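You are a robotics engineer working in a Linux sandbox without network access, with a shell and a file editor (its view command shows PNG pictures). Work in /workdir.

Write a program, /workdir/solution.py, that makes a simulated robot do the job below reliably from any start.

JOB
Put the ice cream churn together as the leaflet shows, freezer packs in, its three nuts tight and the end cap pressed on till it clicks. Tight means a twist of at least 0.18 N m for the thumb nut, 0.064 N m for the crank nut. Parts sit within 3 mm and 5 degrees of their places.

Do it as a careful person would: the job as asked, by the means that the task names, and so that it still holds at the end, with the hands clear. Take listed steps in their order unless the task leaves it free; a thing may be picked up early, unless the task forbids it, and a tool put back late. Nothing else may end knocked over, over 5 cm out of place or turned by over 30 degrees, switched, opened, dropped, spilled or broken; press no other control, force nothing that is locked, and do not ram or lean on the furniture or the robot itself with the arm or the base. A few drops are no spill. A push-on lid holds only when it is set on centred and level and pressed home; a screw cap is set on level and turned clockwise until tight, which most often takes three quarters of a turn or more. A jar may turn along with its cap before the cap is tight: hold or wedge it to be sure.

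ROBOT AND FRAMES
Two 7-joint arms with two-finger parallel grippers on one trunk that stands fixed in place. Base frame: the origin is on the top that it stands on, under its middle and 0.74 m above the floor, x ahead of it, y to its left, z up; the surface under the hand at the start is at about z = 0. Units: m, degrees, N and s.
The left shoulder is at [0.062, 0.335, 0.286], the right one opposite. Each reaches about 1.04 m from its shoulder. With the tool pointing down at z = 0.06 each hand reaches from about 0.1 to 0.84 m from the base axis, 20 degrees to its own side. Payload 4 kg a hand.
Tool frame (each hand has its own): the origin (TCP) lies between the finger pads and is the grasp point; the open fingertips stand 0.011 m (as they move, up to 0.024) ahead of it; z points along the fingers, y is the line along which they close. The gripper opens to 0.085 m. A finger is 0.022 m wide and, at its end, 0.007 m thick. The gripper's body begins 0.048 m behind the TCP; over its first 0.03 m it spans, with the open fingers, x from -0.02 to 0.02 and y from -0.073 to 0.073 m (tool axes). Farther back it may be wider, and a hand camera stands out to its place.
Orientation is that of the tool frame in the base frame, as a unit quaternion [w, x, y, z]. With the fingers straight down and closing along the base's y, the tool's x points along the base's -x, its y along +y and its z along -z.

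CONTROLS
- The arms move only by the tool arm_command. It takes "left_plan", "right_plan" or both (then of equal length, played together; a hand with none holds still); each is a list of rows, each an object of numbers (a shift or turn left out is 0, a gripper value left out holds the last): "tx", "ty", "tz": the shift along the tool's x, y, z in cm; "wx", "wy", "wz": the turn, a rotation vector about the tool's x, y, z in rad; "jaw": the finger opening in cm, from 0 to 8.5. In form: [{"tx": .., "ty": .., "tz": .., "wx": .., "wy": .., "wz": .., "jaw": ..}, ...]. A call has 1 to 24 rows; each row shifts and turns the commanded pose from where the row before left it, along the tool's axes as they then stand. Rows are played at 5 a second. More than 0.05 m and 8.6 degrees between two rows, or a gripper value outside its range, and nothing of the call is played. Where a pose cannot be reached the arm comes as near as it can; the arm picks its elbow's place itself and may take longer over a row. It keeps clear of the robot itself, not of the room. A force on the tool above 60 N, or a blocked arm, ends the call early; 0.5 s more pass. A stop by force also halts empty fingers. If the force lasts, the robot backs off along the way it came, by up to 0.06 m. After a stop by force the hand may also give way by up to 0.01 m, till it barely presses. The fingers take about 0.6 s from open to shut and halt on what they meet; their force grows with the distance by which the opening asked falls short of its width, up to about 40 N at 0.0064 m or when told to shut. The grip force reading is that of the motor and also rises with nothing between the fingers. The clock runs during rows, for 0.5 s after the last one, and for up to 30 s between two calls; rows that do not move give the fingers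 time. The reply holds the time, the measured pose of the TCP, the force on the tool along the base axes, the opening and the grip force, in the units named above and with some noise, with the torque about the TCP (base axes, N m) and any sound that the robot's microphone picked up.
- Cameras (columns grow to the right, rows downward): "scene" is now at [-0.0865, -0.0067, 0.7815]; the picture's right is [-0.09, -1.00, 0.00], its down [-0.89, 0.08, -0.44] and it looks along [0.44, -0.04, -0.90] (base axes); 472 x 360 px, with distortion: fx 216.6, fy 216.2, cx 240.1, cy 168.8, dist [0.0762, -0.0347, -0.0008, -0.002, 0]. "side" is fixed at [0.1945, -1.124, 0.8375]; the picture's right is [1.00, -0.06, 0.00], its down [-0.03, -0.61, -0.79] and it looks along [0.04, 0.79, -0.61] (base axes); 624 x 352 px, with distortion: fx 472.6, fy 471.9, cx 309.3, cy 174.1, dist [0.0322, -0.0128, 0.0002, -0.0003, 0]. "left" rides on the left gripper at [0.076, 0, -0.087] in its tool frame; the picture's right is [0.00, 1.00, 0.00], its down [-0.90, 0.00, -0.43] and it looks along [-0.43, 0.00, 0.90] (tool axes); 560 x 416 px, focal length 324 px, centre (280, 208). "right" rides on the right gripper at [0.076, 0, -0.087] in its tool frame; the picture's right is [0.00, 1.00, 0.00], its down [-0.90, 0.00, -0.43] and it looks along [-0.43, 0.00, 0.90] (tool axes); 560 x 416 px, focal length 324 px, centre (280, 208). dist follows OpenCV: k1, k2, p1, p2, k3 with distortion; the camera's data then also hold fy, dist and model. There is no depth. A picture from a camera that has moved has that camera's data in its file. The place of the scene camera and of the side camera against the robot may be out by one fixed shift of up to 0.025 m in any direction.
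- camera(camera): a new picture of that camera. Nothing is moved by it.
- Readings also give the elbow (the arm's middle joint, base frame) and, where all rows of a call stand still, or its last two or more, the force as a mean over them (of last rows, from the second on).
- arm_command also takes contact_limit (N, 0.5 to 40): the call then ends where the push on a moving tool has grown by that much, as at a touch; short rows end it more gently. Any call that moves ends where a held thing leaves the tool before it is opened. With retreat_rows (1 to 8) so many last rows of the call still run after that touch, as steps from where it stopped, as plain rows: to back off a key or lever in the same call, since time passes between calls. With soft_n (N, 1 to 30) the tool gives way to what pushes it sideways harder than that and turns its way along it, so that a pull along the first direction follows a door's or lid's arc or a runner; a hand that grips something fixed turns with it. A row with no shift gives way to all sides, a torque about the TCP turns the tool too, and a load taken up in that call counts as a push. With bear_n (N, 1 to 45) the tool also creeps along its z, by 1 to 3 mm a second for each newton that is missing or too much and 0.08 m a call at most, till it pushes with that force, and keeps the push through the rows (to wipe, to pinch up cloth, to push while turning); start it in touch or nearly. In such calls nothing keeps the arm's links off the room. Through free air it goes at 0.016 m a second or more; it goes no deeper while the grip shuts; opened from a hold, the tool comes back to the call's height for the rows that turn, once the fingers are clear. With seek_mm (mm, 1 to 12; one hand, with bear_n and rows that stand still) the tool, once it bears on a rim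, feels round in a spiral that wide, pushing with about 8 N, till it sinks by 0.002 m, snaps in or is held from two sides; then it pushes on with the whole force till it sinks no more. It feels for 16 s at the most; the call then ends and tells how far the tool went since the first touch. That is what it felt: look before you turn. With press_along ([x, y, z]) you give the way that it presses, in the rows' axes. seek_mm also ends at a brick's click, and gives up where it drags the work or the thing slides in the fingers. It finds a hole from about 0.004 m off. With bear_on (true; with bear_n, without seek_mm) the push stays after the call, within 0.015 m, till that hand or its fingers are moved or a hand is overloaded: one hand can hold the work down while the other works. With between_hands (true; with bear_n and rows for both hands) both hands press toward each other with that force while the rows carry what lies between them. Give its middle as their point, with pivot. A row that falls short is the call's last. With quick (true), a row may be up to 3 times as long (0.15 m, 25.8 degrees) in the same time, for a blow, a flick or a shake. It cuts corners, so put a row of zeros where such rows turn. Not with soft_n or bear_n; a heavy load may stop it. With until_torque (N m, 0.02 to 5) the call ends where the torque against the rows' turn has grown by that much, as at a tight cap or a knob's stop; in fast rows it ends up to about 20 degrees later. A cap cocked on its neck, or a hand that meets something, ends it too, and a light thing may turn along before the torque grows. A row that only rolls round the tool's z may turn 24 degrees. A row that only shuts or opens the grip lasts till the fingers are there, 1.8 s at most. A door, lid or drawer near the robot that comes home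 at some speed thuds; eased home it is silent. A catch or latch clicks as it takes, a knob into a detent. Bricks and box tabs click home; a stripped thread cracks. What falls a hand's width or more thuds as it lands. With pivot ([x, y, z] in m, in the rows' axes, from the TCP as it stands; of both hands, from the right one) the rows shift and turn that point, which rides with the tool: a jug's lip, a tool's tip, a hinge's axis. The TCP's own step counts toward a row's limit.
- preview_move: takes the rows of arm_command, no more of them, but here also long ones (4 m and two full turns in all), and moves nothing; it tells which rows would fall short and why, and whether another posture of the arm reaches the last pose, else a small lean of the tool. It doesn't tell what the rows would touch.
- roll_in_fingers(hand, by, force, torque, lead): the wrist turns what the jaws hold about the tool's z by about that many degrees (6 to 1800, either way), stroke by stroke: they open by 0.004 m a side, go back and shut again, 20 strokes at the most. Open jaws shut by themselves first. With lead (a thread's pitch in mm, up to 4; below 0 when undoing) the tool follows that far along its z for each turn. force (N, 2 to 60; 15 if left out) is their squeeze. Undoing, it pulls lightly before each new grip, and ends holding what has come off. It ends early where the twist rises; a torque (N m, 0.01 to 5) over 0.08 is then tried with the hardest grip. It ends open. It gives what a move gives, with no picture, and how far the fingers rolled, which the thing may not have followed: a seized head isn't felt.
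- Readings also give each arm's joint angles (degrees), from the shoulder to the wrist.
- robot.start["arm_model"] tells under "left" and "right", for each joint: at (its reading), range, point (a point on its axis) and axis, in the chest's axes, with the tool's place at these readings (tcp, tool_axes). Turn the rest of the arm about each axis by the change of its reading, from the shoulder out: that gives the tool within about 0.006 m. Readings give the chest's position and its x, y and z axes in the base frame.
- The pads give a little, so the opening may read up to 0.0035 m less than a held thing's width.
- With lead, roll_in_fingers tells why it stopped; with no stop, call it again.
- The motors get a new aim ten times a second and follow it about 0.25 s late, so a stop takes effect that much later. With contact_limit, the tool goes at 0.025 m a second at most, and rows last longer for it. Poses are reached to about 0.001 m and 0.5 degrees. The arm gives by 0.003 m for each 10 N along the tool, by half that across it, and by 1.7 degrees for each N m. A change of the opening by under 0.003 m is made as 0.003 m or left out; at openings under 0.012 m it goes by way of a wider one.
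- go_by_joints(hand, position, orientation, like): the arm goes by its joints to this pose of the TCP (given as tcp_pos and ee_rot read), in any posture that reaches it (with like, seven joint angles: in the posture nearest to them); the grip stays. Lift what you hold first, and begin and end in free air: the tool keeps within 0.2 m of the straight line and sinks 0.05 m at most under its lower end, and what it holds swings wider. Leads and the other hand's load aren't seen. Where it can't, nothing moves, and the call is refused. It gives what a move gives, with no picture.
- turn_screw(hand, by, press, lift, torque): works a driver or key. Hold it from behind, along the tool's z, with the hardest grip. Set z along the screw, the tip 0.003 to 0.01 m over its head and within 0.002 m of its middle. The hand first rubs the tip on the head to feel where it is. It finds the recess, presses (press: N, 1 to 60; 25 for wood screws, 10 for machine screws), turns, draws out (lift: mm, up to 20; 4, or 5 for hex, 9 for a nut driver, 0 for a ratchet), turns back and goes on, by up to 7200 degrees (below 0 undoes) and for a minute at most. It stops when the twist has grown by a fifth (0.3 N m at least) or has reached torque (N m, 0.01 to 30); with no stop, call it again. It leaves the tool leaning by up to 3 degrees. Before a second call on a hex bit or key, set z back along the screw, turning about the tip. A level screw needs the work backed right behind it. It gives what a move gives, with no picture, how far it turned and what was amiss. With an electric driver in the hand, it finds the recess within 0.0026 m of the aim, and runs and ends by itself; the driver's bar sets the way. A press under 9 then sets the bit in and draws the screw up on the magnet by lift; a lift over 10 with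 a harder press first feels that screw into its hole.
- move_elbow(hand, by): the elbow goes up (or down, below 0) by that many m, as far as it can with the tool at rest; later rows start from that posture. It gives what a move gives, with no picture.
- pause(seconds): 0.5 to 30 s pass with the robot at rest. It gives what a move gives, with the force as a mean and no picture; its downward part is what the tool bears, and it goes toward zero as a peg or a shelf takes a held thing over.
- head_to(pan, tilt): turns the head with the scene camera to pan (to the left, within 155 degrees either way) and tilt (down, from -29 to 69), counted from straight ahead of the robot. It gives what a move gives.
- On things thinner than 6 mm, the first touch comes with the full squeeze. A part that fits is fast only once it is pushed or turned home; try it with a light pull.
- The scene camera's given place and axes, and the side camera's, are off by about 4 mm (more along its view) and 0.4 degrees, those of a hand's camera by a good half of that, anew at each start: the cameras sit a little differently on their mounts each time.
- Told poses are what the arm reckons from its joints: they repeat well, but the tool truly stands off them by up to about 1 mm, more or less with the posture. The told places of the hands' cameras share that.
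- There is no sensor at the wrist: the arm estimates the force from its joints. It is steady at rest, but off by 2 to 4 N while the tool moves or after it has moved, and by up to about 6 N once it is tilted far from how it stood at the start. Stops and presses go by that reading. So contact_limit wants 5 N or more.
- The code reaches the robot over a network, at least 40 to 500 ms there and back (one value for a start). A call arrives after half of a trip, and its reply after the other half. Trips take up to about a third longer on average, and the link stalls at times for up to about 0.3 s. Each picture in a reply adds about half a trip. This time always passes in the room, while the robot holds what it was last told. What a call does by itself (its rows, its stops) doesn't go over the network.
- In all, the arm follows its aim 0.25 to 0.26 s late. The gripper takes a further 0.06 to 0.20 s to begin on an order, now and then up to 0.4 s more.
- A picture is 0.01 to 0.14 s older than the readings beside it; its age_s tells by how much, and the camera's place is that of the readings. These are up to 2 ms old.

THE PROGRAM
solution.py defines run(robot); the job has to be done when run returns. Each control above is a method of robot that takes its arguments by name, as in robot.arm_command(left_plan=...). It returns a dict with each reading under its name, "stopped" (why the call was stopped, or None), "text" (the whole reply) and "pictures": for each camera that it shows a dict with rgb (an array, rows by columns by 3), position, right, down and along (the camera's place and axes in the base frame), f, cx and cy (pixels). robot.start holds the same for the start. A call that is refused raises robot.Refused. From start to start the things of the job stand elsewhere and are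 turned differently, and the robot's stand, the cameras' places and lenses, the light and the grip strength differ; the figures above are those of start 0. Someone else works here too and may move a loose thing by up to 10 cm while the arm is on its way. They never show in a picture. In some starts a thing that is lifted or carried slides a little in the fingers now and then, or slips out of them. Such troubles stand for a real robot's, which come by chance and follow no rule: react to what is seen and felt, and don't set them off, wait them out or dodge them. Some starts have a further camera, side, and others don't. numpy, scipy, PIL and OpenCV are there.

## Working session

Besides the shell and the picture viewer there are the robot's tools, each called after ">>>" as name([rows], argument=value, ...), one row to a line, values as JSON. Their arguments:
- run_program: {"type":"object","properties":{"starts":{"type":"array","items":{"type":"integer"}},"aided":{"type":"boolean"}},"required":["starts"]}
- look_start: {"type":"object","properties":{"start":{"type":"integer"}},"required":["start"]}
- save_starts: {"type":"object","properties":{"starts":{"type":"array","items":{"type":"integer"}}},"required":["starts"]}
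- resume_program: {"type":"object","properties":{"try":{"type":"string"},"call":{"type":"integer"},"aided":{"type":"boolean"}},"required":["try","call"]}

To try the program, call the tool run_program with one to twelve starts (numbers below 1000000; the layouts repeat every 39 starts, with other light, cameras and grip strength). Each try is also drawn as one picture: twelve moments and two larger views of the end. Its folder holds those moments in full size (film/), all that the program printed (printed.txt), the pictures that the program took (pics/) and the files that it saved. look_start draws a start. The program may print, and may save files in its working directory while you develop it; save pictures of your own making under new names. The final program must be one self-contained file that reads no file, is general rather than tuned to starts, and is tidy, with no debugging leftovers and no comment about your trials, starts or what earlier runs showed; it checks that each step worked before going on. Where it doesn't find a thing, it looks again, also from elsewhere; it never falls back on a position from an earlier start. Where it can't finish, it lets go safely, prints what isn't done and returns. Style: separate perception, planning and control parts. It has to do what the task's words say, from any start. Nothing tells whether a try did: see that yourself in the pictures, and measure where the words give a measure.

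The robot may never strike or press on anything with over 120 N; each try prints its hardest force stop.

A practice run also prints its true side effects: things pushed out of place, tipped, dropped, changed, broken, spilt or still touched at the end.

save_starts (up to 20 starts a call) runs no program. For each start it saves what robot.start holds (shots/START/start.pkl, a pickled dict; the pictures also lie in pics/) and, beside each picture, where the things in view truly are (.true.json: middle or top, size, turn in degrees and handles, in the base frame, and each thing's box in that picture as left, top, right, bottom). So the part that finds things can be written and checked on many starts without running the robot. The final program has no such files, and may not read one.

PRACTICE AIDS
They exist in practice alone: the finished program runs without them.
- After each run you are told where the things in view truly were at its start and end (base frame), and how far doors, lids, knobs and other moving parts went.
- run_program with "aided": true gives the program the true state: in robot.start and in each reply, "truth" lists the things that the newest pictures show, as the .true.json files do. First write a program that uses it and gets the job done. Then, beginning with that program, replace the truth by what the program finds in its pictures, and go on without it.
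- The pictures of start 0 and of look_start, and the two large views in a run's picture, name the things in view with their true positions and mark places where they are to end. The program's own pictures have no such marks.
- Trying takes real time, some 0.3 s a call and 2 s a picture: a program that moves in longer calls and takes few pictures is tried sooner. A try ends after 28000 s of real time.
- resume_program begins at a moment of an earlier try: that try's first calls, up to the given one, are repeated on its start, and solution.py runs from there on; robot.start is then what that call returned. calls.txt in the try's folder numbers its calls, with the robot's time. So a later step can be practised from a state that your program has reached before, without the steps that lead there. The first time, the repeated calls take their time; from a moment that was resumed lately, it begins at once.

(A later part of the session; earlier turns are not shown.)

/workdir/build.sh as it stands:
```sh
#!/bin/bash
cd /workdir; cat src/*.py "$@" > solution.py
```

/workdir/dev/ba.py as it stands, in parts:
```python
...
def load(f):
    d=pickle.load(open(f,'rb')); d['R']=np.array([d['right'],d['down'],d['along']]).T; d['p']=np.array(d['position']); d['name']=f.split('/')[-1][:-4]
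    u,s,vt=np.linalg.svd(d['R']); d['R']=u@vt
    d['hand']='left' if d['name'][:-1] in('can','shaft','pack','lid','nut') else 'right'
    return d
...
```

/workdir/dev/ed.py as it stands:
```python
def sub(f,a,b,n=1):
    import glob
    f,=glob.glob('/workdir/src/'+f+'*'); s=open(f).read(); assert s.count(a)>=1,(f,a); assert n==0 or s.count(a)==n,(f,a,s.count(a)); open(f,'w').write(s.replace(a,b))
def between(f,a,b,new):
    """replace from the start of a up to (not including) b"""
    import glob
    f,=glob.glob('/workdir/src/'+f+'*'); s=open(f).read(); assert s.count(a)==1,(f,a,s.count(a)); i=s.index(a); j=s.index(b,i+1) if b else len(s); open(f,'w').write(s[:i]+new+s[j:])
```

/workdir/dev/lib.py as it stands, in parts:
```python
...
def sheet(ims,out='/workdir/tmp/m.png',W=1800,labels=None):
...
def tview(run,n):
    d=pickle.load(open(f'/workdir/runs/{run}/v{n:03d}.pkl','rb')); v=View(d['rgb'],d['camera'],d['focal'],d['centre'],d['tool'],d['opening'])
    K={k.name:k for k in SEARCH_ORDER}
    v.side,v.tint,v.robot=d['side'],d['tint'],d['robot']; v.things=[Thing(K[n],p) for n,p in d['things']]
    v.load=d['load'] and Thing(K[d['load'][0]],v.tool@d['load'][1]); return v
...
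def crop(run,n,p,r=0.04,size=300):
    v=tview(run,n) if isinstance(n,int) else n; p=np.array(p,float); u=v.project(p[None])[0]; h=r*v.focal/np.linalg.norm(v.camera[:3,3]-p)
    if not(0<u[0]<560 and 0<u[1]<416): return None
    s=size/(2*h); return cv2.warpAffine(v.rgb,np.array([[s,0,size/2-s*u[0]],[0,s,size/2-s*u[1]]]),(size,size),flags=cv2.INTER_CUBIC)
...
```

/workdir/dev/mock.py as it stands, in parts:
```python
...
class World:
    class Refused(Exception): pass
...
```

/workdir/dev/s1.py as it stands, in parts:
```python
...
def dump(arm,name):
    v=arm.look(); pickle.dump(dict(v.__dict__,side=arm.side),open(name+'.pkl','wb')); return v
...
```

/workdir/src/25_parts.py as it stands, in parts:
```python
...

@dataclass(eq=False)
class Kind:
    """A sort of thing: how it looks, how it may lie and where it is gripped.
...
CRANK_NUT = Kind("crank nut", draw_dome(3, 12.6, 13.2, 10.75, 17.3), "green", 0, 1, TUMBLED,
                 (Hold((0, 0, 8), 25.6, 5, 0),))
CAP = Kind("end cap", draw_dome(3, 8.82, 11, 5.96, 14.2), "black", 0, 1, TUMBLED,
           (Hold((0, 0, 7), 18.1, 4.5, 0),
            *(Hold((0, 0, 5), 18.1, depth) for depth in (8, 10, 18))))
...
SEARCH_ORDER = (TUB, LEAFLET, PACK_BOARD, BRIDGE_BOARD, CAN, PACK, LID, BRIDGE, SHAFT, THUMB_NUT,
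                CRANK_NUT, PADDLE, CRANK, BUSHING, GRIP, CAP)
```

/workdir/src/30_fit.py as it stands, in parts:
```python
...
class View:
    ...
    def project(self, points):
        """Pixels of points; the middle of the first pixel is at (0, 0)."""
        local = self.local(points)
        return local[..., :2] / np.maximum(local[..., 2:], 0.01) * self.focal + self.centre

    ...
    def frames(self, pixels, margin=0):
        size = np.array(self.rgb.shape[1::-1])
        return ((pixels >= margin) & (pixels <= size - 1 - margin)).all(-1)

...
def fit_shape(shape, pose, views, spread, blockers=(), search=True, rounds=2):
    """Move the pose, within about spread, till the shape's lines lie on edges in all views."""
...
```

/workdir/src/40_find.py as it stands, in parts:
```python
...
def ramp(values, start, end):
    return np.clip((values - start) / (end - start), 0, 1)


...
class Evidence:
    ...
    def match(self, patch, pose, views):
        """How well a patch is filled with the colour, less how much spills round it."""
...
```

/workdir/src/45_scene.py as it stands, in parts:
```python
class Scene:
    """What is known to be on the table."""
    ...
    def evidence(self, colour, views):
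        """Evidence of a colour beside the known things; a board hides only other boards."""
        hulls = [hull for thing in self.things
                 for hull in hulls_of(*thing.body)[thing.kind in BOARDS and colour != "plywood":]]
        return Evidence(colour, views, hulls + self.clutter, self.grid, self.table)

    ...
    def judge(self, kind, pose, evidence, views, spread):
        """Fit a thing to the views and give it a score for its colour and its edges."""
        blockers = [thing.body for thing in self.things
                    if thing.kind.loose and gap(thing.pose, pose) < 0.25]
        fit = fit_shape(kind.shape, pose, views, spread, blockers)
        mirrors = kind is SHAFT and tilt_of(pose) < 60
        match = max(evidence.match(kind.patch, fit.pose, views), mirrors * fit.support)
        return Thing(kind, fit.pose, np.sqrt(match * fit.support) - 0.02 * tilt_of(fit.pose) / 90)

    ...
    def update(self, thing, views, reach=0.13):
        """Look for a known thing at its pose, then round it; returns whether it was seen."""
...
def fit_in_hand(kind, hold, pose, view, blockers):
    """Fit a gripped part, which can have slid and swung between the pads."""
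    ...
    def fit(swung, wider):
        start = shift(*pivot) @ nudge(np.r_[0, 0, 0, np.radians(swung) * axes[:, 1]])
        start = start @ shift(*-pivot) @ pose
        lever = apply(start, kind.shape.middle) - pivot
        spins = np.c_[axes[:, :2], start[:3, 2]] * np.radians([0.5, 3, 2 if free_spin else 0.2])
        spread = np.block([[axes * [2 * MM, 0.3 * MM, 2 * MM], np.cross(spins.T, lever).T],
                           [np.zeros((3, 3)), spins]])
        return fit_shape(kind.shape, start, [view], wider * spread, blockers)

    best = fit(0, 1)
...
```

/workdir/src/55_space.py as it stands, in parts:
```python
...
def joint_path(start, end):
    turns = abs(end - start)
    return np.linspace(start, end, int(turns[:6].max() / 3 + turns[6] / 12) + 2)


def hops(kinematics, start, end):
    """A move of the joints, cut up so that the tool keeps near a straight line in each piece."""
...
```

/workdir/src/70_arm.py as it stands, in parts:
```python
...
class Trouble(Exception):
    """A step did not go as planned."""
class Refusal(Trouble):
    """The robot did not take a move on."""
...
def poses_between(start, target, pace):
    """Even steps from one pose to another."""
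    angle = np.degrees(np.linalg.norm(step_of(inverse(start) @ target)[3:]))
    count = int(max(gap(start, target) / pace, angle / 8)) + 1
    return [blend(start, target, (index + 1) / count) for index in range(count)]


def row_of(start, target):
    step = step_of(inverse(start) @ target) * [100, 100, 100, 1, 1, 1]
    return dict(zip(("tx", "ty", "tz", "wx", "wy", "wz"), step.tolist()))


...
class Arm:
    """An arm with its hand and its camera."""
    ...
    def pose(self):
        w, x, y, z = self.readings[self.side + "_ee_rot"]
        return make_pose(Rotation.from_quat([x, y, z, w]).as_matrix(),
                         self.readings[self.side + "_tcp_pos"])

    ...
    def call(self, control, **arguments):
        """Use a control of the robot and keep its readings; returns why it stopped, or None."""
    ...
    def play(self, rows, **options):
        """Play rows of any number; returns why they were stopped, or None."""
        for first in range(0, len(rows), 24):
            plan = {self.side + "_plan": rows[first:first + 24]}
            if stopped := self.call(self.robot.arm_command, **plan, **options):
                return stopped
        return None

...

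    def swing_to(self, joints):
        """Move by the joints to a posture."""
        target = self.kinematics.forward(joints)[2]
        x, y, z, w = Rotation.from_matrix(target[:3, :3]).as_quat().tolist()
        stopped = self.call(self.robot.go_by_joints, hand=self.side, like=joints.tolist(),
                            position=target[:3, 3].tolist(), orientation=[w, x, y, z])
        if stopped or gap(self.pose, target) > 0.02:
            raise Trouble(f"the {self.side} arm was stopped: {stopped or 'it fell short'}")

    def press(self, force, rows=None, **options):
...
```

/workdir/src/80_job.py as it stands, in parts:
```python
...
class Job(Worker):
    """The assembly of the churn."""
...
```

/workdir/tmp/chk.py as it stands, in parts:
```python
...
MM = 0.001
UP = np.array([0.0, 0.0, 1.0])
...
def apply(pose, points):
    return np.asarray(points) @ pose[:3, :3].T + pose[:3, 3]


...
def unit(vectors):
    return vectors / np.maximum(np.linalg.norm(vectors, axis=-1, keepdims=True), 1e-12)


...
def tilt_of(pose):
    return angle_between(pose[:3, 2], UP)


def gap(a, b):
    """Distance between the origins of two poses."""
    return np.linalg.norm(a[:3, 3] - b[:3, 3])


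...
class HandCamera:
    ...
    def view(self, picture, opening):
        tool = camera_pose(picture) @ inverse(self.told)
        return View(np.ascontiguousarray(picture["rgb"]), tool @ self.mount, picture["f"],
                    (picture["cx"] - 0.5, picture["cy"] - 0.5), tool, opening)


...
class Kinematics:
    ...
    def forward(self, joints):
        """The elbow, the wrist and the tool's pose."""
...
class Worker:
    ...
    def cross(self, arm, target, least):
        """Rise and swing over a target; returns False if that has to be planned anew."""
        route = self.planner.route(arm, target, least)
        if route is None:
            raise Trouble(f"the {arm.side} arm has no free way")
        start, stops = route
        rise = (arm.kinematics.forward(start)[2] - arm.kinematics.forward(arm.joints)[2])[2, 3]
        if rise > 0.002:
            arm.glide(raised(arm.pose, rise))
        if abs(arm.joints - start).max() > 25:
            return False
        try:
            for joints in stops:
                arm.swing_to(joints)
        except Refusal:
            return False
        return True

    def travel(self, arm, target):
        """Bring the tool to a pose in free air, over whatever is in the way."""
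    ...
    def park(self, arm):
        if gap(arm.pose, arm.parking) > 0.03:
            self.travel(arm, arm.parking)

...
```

View /workdir/tmp/m.png

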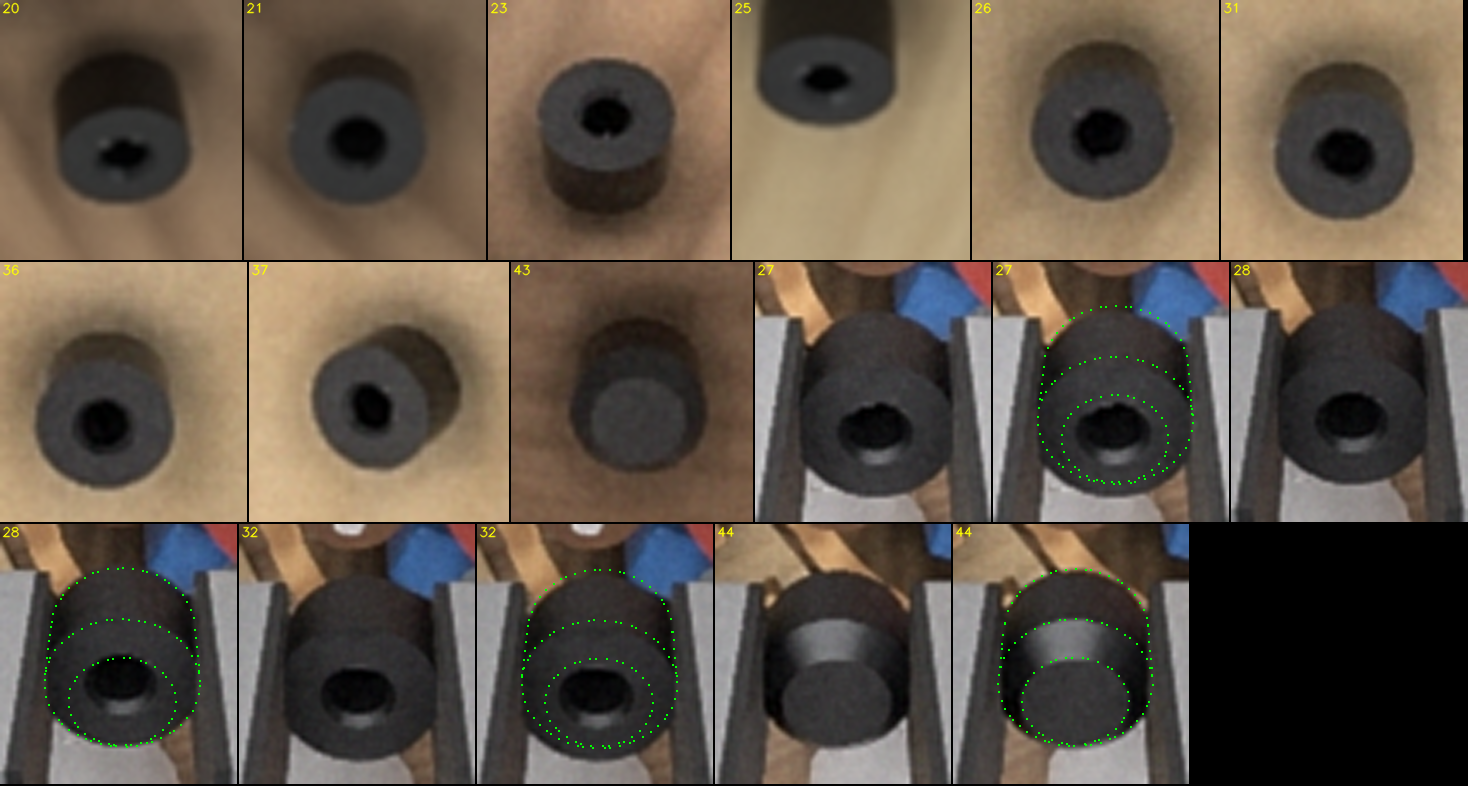

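```bash
cd /workdir/dev; export OMP_NUM_THREADS=1 OPENBLAS_NUM_THREADS=1; cat > c2.py <<'EOF'
from lib import *
import re
def ratio(kind,pose,view):
    facing=unit(view.eye-pose[:3,3])@pose[:3,2]
    disc=np.array([(x,y,0) for x in range(-5,6) for y in range(-5,6) if np.hypot(x,y)<5.3])*MM+(facing>0)*kind.shape.high[2]*UP
    px=view.project(apply(pose,disc))
    if not view.frames(px).all(): return None
    g=cv2.remap(cv2.blur(view.rgb,(2,2)),px[None].astype(np.float32),None,cv2.INTER_LINEAR).mean(2)
    lo,hi=np.percentile(g,[10,80]); return facing,(lo+4)/(hi+4),np.linalg.norm(view.eye-pose[:3,3])
rows=[]
for f in sorted(glob.glob('/workdir/runs/0*/log.txt')):
    run=f.split('/')[-2]
    if run[:3]<'017': continue
    step=''
    for l in open(f):
        if l.startswith('== step'): step=l
        m=re.match(r'\s+(update|inhand) v(\d+)',l)
        for name in ('end cap','crank nut'):
            if m and name in step:
                n=int(m[2])
                try: v=tview(run,n); v2=tview(run,n+1)
                except Exception: continue
                if m[1]=='inhand':
                    if not v.load: continue
                    t=v.load; t.pose=fit_in_hand(t.kind,t.kind.holds[0],t.pose,v,[]).pose
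                else:
                    s=Scene(); s.things=v.things; t=[t for t in s.things if t.kind.name==name]
                    if not t: continue
                    t=t[0]; ev=s.evidence(t.kind.colour,[v]) if 0 else None
                    if not s.update(t,[v]): continue
                r=ratio(t.kind,t.pose,v)
                if r: rows.append((name,run,n,m[1],*r,t.pose))
pickle.dump(rows,open('/workdir/tmp/ends.pkl','wb'))
for name in ('end cap','crank nut'):
    for sg in (1,-1):
        print(name,sg,' '.join(f'{r[5]:.2f}' for r in sorted(rows,key=lambda r:r[5]) if r[0]==name and r[4]*sg>0.35))
odd=[r for r in rows if abs(r[4])>0.35 and (r[5]<0.8 or r[4]<0)]
ims=[]
for r in odd:
    v=tview(r[1],r[2]); k=CAP if r[0]=='end cap' else CRANK_NUT
    ims.append(crop(None,v,apply(r[7],k.shape.middle),0.02,130))
sheet(ims,labels=[f'{r[4]:.1f} {r[5]:.2f} {r[1][9:]}/{r[2]}' for r in odd],W=1600)
EOF
time python c2.py
```

```text
end cap 1 0.14 0.14 0.14 0.17 0.17 0.18 0.18 0.22 0.22 0.23 0.23 0.24 0.25 0.84 0.84 0.85 0.86 0.87 0.87 0.87 0.87 0.87 0.88 0.88 0.88 0.88 0.89 0.89 0.89 0.89 0.89 0.89 0.89 0.89 0.89 0.89 0.90 0.90 0.90 0.90 0.90 0.90 0.90 0.90 0.90 0.91 0.91 0.91 0.91 0.91 0.91 0.91 0.92 0.92 0.92 0.92 0.92 0.92 0.92 0.92 0.92 0.92 0.93 0.93 0.93 0.93 0.93 0.93 0.94 0.94 0.94 0.94 0.95 0.95 0.95 0.95 0.95 0.96 0.96 0.96 0.96 0.96 0.96 0.96 0.96 0.97 0.97 0.97 0.97 0.97 0.97 0.97 0.97 0.97 0.97 0.98 0.98 0.98
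end cap -1 0.10 0.12 0.12 0.13 0.13 0.14 0.14 0.15 0.16 0.20 0.21
crank nut 1 0.77 0.77 0.81 0.82 0.83 0.83 0.85 0.85 0.86 0.86 0.86 0.87 0.87 0.87 0.87 0.88 0.88 0.88 0.88 0.88 0.88 0.89 0.89 0.89 0.89 0.89 0.89 0.89 0.89 0.89 0.89 0.90 0.90 0.90 0.90 0.90 0.90 0.90 0.90 0.90 0.90 0.90 0.91 0.91 0.91 0.91 0.91 0.91 0.91 0.91 0.91 0.92 0.92 0.92 0.92 0.92 0.92 0.93 0.93 0.93 0.93 0.93 0.93 0.93 0.94 0.94 0.94 0.94 0.94 0.94 0.94 0.94 0.95 0.95 0.95 0.96 0.96 0.96 0.96 0.97 0.97 0.97 0.98 0.98
crank nut -1 
real	1m11.466s
user	1m11.146s
sys	0m0.343s
```

View /workdir/tmp/m.png

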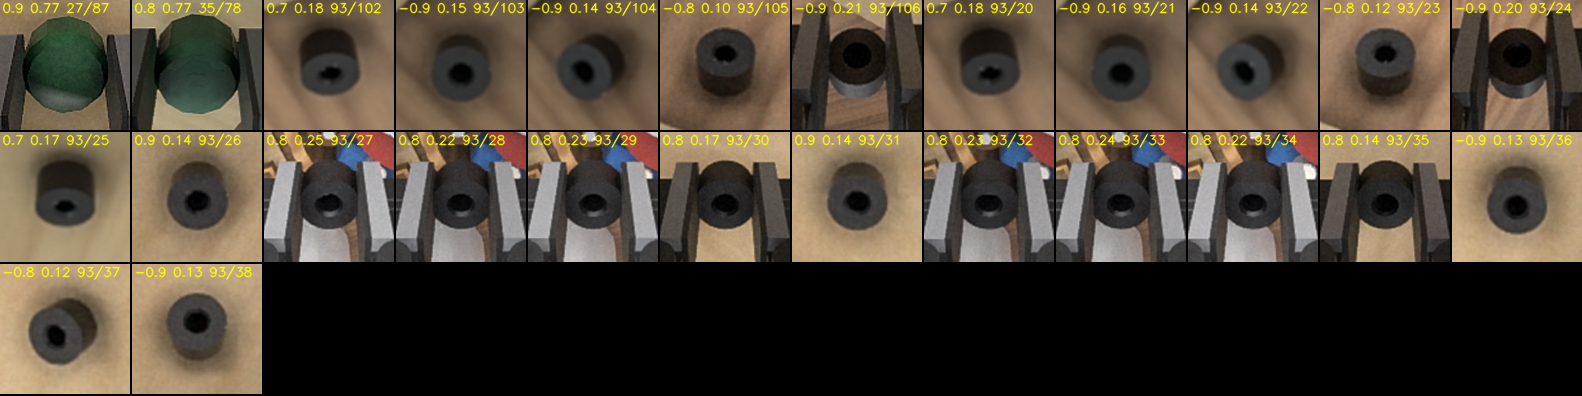

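```bash
cd /workdir/dev; export OMP_NUM_THREADS=1 OPENBLAS_NUM_THREADS=1; cat > e3.py <<'EOF'
from ed import *
sub('40','''@dataclass(eq=False)
class Thing:''','''def wrong_end(kind, pose, views):
    """A penalty if a part with one closed end does not show its dark hole as its pose says."""
    disc = np.array([(x, y, 0) for x in range(-5, 6) for y in range(-5, 6) if x * x + y * y < 28])
    misfits = []
    for view in views if kind in (CAP, CRANK_NUT) else []:
        facing = unit(view.eye - pose[:3, 3]) @ pose[:3, 2]
        pixels = view.project(apply(pose, disc * MM + (facing > 0) * kind.shape.high[2] * UP))
        if abs(facing) > 0.35 and gap(view.camera, pose) < 0.35 and view.frames(pixels).all():
            light = cv2.remap(view.rgb, np.float32([pixels]), None, cv2.INTER_LINEAR).mean(2) + 4
            evenness = np.divide(*np.percentile(light, [10, 80]))
            misfits.append(ramp(evenness, 0.6, 0.4 if facing > 0 else 0.8))
    return 0.15 * sum(misfits) / max(len(misfits), 1)


@dataclass(eq=False)
class Thing:''')
sub('45','''        return Thing(kind, fit.pose, np.sqrt(match * fit.support) - 0.02 * tilt_of(fit.pose) / 90)''',
'''        doubt = 0.02 * tilt_of(fit.pose) / 90 + wrong_end(kind, fit.pose, views)
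        return Thing(kind, fit.pose, np.sqrt(match * fit.support) - doubt)''')
sub('45','''        return fit_shape(kind.shape, start, [view], wider * spread, blockers)
''','''        found = fit_shape(kind.shape, start, [view], wider * spread, blockers)
        return replace(found, support=found.support - wrong_end(kind, found.pose, [view]))
''')
sub('70','''    def swing_to(self, joints):
        """Move by the joints to a posture."""
        target = self.kinematics.forward(joints)[2]
        x, y, z, w = Rotation.from_matrix(target[:3, :3]).as_quat().tolist()
        stopped = self.call(self.robot.go_by_joints, hand=self.side, like=joints.tolist(),
                            position=target[:3, 3].tolist(), orientation=[w, x, y, z])
        if stopped or gap(self.pose, target) > 0.02:
            raise Trouble(f"the {self.side} arm was stopped: {stopped or 'it fell short'}")
''','''    def follow(self, path):
        """Lead the tool through poses, as far as the preview allows; returns why it stopped."""
        poses = [self.pose]
        for pose in path:
            poses += poses_between(poses[-1], pose, 0.03)
        rows = [row_of(a, b) for a, b in zip(poses, poses[1:])]
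        for first in range(0, len(rows), 24):
            piece = rows[first:first + 24]
            if "fall short" in self.robot.preview_move(**{self.side + "_plan": piece})["text"]:
                raise Refusal(f"the {self.side} arm cannot follow its way")
            if stopped := self.play(piece):
                return stopped
        return None

    def swing_to(self, joints):
        """Move by the joints to a posture, or else lead the tool along the same curve."""
        path = [self.kinematics.forward(step)[2] for step in joint_path(self.joints, joints)[1:]]
        x, y, z, w = Rotation.from_matrix(path[-1][:3, :3]).as_quat().tolist()
        try:
            stopped = self.call(self.robot.go_by_joints, hand=self.side, like=joints.tolist(),
                                position=path[-1][:3, 3].tolist(), orientation=[w, x, y, z])
        except Refusal:
            stopped = self.follow(path)
        if stopped or gap(self.pose, path[-1]) > 0.02:
            raise Trouble(f"the {self.side} arm was stopped: {stopped or 'it fell short'}")
''')
sub('75','''        if abs(arm.joints - start).max() > 25:
            return False
        try:
            for joints in stops:
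                arm.swing_to(joints)
''','''        try:
            for planned, joints in zip([start, *stops], stops):
                if abs(arm.joints - planned).max() > 25:
                    return False
                arm.swing_to(joints)
''')
EOF
python e3.py; sed -i 's/^odd=.*/odd=[r for r in rows if r[5]<0.6 and r[4]>0.35 or r[5]>0.6 and r[4]<-0.35 or abs(r[4])<0.35]; print(len(odd))/' c2.py; python c2.py | cut -c1-150
cat > x_ref.py <<'EOF'


def run(robot):
    job = Job(robot)
    L, R = job.arms
    job.park(L); job.park(R)
    old = Arm.follow
    def follow(self, path):
        print('   follow', len(path)); return old(self, path)
    Arm.follow = follow
    T = [(L, [60.1, 44.7, 3.1, 113.6, 19.6, -41.3, -10.6], [72.8, 38.7, 0.0, 101.2, 48.1, 21.0, 104.2]),
         (R, [24.0, 19.8, 6.3, 66.4, -39.1, 83.6, -104.7], [48.0, 61.2, -0.0, 41.5, -42.5, 38.5, 56.9]),
         (R, [-24.2, 31.8, -1.5, 125.8, -42.0, 64.5, -20.2], [2.8, 34.7, -0.0, 108.7, -26.6, 69.1, 154.2])]
    for arm, a, b in T:
        a = np.array(a); high = a.copy(); high[1] = 5; high[3] = 80
        for q in (high, a, np.array(b), high, arm.parking_joints):
            try:
                for hop in hops(arm.kinematics, arm.joints, q): arm.swing_to(hop)
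            except Trouble as t: print('   trouble', t)
            print(arm.side, q.round(), arm.joints.round())
EOF
cd ..; ./build.sh dev/x_ref.py
```

```text
end cap 1 0.84 0.84 0.85 0.86 0.87 0.87 0.87 0.87 0.87 0.88 0.88 0.88 0.88 0.89 0.89 0.89 0.89 0.89 0.89 0.89 0.89 0.89 0.89 0.90 0.90 0.90 0.90 0.90 
end cap -1 0.10 0.12 0.12 0.13 0.14 0.14 0.14 0.14 0.14 0.15 0.15 0.16 0.17 0.18 0.19 0.19 0.20 0.21 0.21 0.21 0.22 0.22 0.22 0.24
crank nut 1 0.77 0.77 0.81 0.82 0.83 0.83 0.85 0.85 0.86 0.86 0.86 0.87 0.87 0.87 0.87 0.88 0.88 0.88 0.88 0.88 0.88 0.89 0.89 0.89 0.89 0.89 0.89 0.8
crank nut -1 
8
```

>>> run_program(starts=[93])

```text
start 93: the program ran to its end; ended at 99 s after 22 calls; force stops 2, the hardest at 87 N; side effects: none; picture: runs/023_start93/film.png
truly, at the start (base frame, m): churn tub middle [0.244, 0.166, 0.084], turned 177.0 degrees; cream can middle [0.399, 0.491, 0.067], turned 178.0 degrees; dasher shaft middle [0.412, 0.35, 0.101], turned -90.0 degrees; paddle middle [0.19, -0.11, 0.022], turned -45.0 degrees; paddle middle [0.29, -0.11, 0.022], turned -45.0 degrees; paddle middle [0.453, -0.107, 0.02], turned 101.0 degrees; can lid middle [0.171, 0.453, 0.019], turned -86.0 degrees; freezer pack middle [0.17, 0.35, 0.063], turned -90.0 degrees; freezer pack middle [0.414, 0.231, 0.027], turned 80.0 degrees; freezer pack middle [0.261, 0.506, 0.063], turned 173.0 degrees; freezer pack middle [0.299, 0.45, 0.063], turned 93.0 degrees; bridge middle [0.29, -0.015, 0.022], turned 0.0 degrees; bushing middle [0.175, -0.185, 0.017], turned -90.0 degrees; crank middle [0.324, -0.236, 0.04], turned 90.0 degrees; crank grip middle [0.261, -0.241, 0.031], turned 62.0 degrees; thumb nut middle [0.073, 0.418, 0.007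], turned 8.0 degrees
truly, at the end (base frame, m): churn tub middle [0.244, 0.166, 0.084], turned 177.0 degrees; cream can middle [0.399, 0.491, 0.067], turned 178.0 degrees; dasher shaft middle [0.412, 0.35, 0.101], turned -90.0 degrees; paddle middle [0.19, -0.11, 0.022], turned -45.0 degrees; paddle middle [0.29, -0.11, 0.022], turned -45.0 degrees; paddle middle [0.453, -0.107, 0.02], turned 101.0 degrees; can lid middle [0.171, 0.453, 0.019], turned -86.0 degrees; freezer pack middle [0.17, 0.35, 0.063], turned -90.0 degrees; freezer pack middle [0.414, 0.231, 0.027], turned 80.0 degrees; freezer pack middle [0.261, 0.506, 0.063], turned 173.0 degrees; freezer pack middle [0.299, 0.45, 0.063], turned 93.0 degrees; bridge middle [0.29, -0.015, 0.022], turned 0.0 degrees; bushing middle [0.175, -0.185, 0.017], turned -90.0 degrees; crank middle [0.324, -0.236, 0.04], turned 90.0 degrees; crank grip middle [0.261, -0.241, 0.031], turned 62.0 degrees; thumb nut middle [0.073, 0.418, 0.007], turned 8.0 degrees
   trouble the left arm was stopped: stopped (left hand): the arm was blocked (hand on something outside); the commanded pose is now the measured one
left [ 60.   5.   3.  80.  20. -41. -11.] [-4.  5.  1. 83.  8. 30. -4.]
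   trouble the left arm was stopped: stopped (left hand): the force on the tool passed its limit at 87 N (the readings are from after the stop); the commanded pose is now the measured one
left [ 60.  45.   3. 114.  20. -41. -11.] [  0.   5.   3.  88.  16.  24. -11.]
   trouble the left arm was stopped: stopped (left hand): the force on the tool passed its limit at 70 N (the readings are from after the stop); the commanded pose is now the measured one
left [ 73.  39.   0. 101.  48.  21. 104.] [ 6.  5.  1. 90. 26. 26. -6.]
   trouble the left arm was stopped: stopped (left hand): the arm was blocked (hand on something outside); the commanded pose is now the measured one
left [ 60.   5.   3.  80.  20. -41. -11.] [ 12.   4.  -0.  90.  31.  24. -14.]
left [-61.   8.   0.  85.   0.  88.  -1.] [-59.   8.   3.  84.  -1.  88.   0.]
right [  24.    5.    6.   80.  -39.   84. -105.] [  19.    5.    2.   80.  -39.   84. -104.]
right [  24.   20.    6.   66.  -39.   84. -105.] [  23.   20.    6.   66.  -39.   84. -104.]
right [ 48.  61.  -0.  42. -42.  38.  57.] [ 47.  61.  -1.  42. -42.  39.  58.]
right [  24.    5.    6.   80.  -39.   84. -105.] [  24.    5.    8.   80.  -39.   84. -104.]
right [-62.   8.  -0.  85.  -0.  88.  -0.] [-57.   8.   6.  84.  -1.  88.   0.]
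right [-24.   5.  -2.  80. -42.  64. -20.] [-27.   6.  -5.  79. -41.  65. -21.]
right [-24.  32.  -2. 126. -42.  64. -20.] [-24.  32.  -0. 125. -42.  66. -20.]
right [  3.  35.  -0. 109. -27.  69. 154.] [ -0.  35.  -4. 108. -24.  69. 153.]
right [-24.   5.  -2.  80. -42.  64. -20.] [-21.   6.   2.  79. -43.  65. -19.]
right [-62.   8.  -0.  85.  -0.  88.  -0.] [-58.   8.   5.  84.  -1.  87.   0.]
```

```bash
cd /workdir; cat > dev/x_ref.py <<'EOF'


def run(robot):
    import pickle
    job = Job(robot)
    L, R = job.arms
    job.park(L); job.park(R)
    st = pickle.load(open('/workdir/runs/019_start93/state01.pkl', 'rb')); K = {k.name: k for k in SEARCH_ORDER}
    job.scene.things += [Thing(K[n], p, s) for n, p, s in st['things']]
    old = Arm.follow
    def follow(self, path):
        print('   follow', len(path)); return old(self, path)
    Arm.follow = follow
    T = [(L, [60.0, 48.9, 3.0, 113.6, 18.0, -45.1, -8.6], [71.3, 48.0, 0.0, 81.9, 33.0, 28.0, 121.8])]
    for arm, a, b in T:
        for q in (a, b, a, arm.parking_joints):
            q = np.array(q)
            try: job.travel(arm, arm.kinematics.forward(q)[2])
            except Trouble as t: print('   trouble', t)
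            print(arm.side, q.round(), arm.joints.round())
EOF
./build.sh dev/x_ref.py
```

```text
(no output)
```

>>> run_program(starts=[93])

```text
start 93: the program ran to its end; ended at 75 s after 17 calls; force stops 0; side effects: none; picture: runs/024_start93/film.png
truly, at the start (base frame, m): churn tub middle [0.244, 0.166, 0.084], turned 177.0 degrees; cream can middle [0.399, 0.491, 0.067], turned 178.0 degrees; dasher shaft middle [0.412, 0.35, 0.101], turned -90.0 degrees; paddle middle [0.19, -0.11, 0.022], turned -45.0 degrees; paddle middle [0.29, -0.11, 0.022], turned -45.0 degrees; paddle middle [0.453, -0.107, 0.02], turned 101.0 degrees; can lid middle [0.171, 0.453, 0.019], turned -86.0 degrees; freezer pack middle [0.17, 0.35, 0.063], turned -90.0 degrees; freezer pack middle [0.414, 0.231, 0.027], turned 80.0 degrees; freezer pack middle [0.261, 0.506, 0.063], turned 173.0 degrees; freezer pack middle [0.299, 0.45, 0.063], turned 93.0 degrees; bridge middle [0.29, -0.015, 0.022], turned 0.0 degrees; bushing middle [0.175, -0.185, 0.017], turned -90.0 degrees; crank middle [0.324, -0.236, 0.04], turned 90.0 degrees; crank grip middle [0.261, -0.241, 0.031], turned 62.0 degrees; thumb nut middle [0.073, 0.418, 0.007], turned 8.0 degrees
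truly, at the end (base frame, m): churn tub middle [0.244, 0.166, 0.084], turned 177.0 degrees; cream can middle [0.399, 0.491, 0.067], turned 178.0 degrees; dasher shaft middle [0.412, 0.35, 0.101], turned -90.0 degrees; paddle middle [0.19, -0.11, 0.022], turned -45.0 degrees; paddle middle [0.29, -0.11, 0.022], turned -45.0 degrees; paddle middle [0.453, -0.107, 0.02], turned 101.0 degrees; can lid middle [0.171, 0.453, 0.019], turned -86.0 degrees; freezer pack middle [0.17, 0.35, 0.063], turned -90.0 degrees; freezer pack middle [0.414, 0.231, 0.027], turned 80.0 degrees; freezer pack middle [0.261, 0.506, 0.063], turned 173.0 degrees; freezer pack middle [0.299, 0.45, 0.063], turned 93.0 degrees; bridge middle [0.29, -0.015, 0.022], turned 0.0 degrees; bushing middle [0.175, -0.185, 0.017], turned -90.0 degrees; crank middle [0.324, -0.236, 0.04], turned 90.0 degrees; crank grip middle [0.261, -0.241, 0.031], turned 62.0 degrees; thumb nut middle [0.073, 0.418, 0.007], turned 8.0 degrees
left [ 60.  49.   3. 114.  18. -45.  -9.] [ 55.  49.  -3. 114.  16. -44.  -3.]
left [ 71.  48.   0.  82.  33.  28. 122.] [ 71.  48.   1.  83.  32.  27. 122.]
left [ 60.  49.   3. 114.  18. -45.  -9.] [ 56.  49.  -2. 114.  17. -44.  -4.]
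left [-61.   8.   0.  85.   0.  88.  -1.] [-60.   8.   2.  84.  -0.  88.  -0.]
```

```bash
cd /workdir; python - <<'EOF'
s=open('dev/x_ref.py').read()
s=s.replace("""            q = np.array(q)
""","""            q = np.array(q)
            class No:
                def __getattr__(s, n): return getattr(robot, n)
                def go_by_joints(s, **k): raise robot.Refused('test')
            arm.robot = No() if q[0] > 70 or q[0] < 0 else robot
""")
open('dev/x_ref.py','w').write(s)
EOF
./build.sh dev/x_ref.py
```

```text
(no output)
```

>>> run_program(starts=[93])

```text
start 93: the program ran to its end; ended at 94 s after 31 calls; force stops 0; side effects: none; picture: runs/025_start93/film.png
truly, at the start (base frame, m): churn tub middle [0.244, 0.166, 0.084], turned 177.0 degrees; cream can middle [0.399, 0.491, 0.067], turned 178.0 degrees; dasher shaft middle [0.412, 0.35, 0.101], turned -90.0 degrees; paddle middle [0.19, -0.11, 0.022], turned -45.0 degrees; paddle middle [0.29, -0.11, 0.022], turned -45.0 degrees; paddle middle [0.453, -0.107, 0.02], turned 101.0 degrees; can lid middle [0.171, 0.453, 0.019], turned -86.0 degrees; freezer pack middle [0.17, 0.35, 0.063], turned -90.0 degrees; freezer pack middle [0.414, 0.231, 0.027], turned 80.0 degrees; freezer pack middle [0.261, 0.506, 0.063], turned 173.0 degrees; freezer pack middle [0.299, 0.45, 0.063], turned 93.0 degrees; bridge middle [0.29, -0.015, 0.022], turned 0.0 degrees; bushing middle [0.175, -0.185, 0.017], turned -90.0 degrees; crank middle [0.324, -0.236, 0.04], turned 90.0 degrees; crank grip middle [0.261, -0.241, 0.031], turned 62.0 degrees; thumb nut middle [0.073, 0.418, 0.007], turned 8.0 degrees
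truly, at the end (base frame, m): churn tub middle [0.244, 0.166, 0.084], turned 177.0 degrees; cream can middle [0.399, 0.491, 0.067], turned 178.0 degrees; dasher shaft middle [0.412, 0.35, 0.101], turned -90.0 degrees; paddle middle [0.19, -0.11, 0.022], turned -45.0 degrees; paddle middle [0.29, -0.11, 0.022], turned -45.0 degrees; paddle middle [0.453, -0.107, 0.02], turned 101.0 degrees; can lid middle [0.171, 0.453, 0.019], turned -86.0 degrees; freezer pack middle [0.17, 0.35, 0.063], turned -90.0 degrees; freezer pack middle [0.414, 0.231, 0.027], turned 80.0 degrees; freezer pack middle [0.261, 0.506, 0.063], turned 173.0 degrees; freezer pack middle [0.299, 0.45, 0.063], turned 93.0 degrees; bridge middle [0.29, -0.015, 0.022], turned 0.0 degrees; bushing middle [0.175, -0.185, 0.017], turned -90.0 degrees; crank middle [0.324, -0.236, 0.04], turned 90.0 degrees; crank grip middle [0.261, -0.241, 0.031], turned 62.0 degrees; thumb nut middle [0.073, 0.418, 0.007], turned 8.0 degrees
left [ 60.  49.   3. 114.  18. -45.  -9.] [ 56.  49.  -2. 114.  16. -44.  -4.]
   follow 37
left [ 71.  48.   0.  82.  33.  28. 122.] [ 54.  52. -32.  82.  67.  41. 101.]
left [ 60.  49.   3. 114.  18. -45.  -9.] [ 56.  49.  -2. 114.  18. -45.  -5.]
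   follow 47
   follow 18
   follow 27
   follow 17
left [-61.   8.   0.  85.   0.  88.  -1.] [-19.  10.  53.  85.  -8.  89.  10.]
```

```bash
cd /workdir; ./build.sh dev/trace.py; rm -rf tmp/src_026; cp -r src tmp/src_026; cd dev; export OMP_NUM_THREADS=1 OPENBLAS_NUM_THREADS=1; python mock.py 4 | tail -3; df -h /workdir | tail -1
```

```text
fails 0 of 1 runs; cpu [95]
/dev/vda        252G  9.4G   72G  12% /
```

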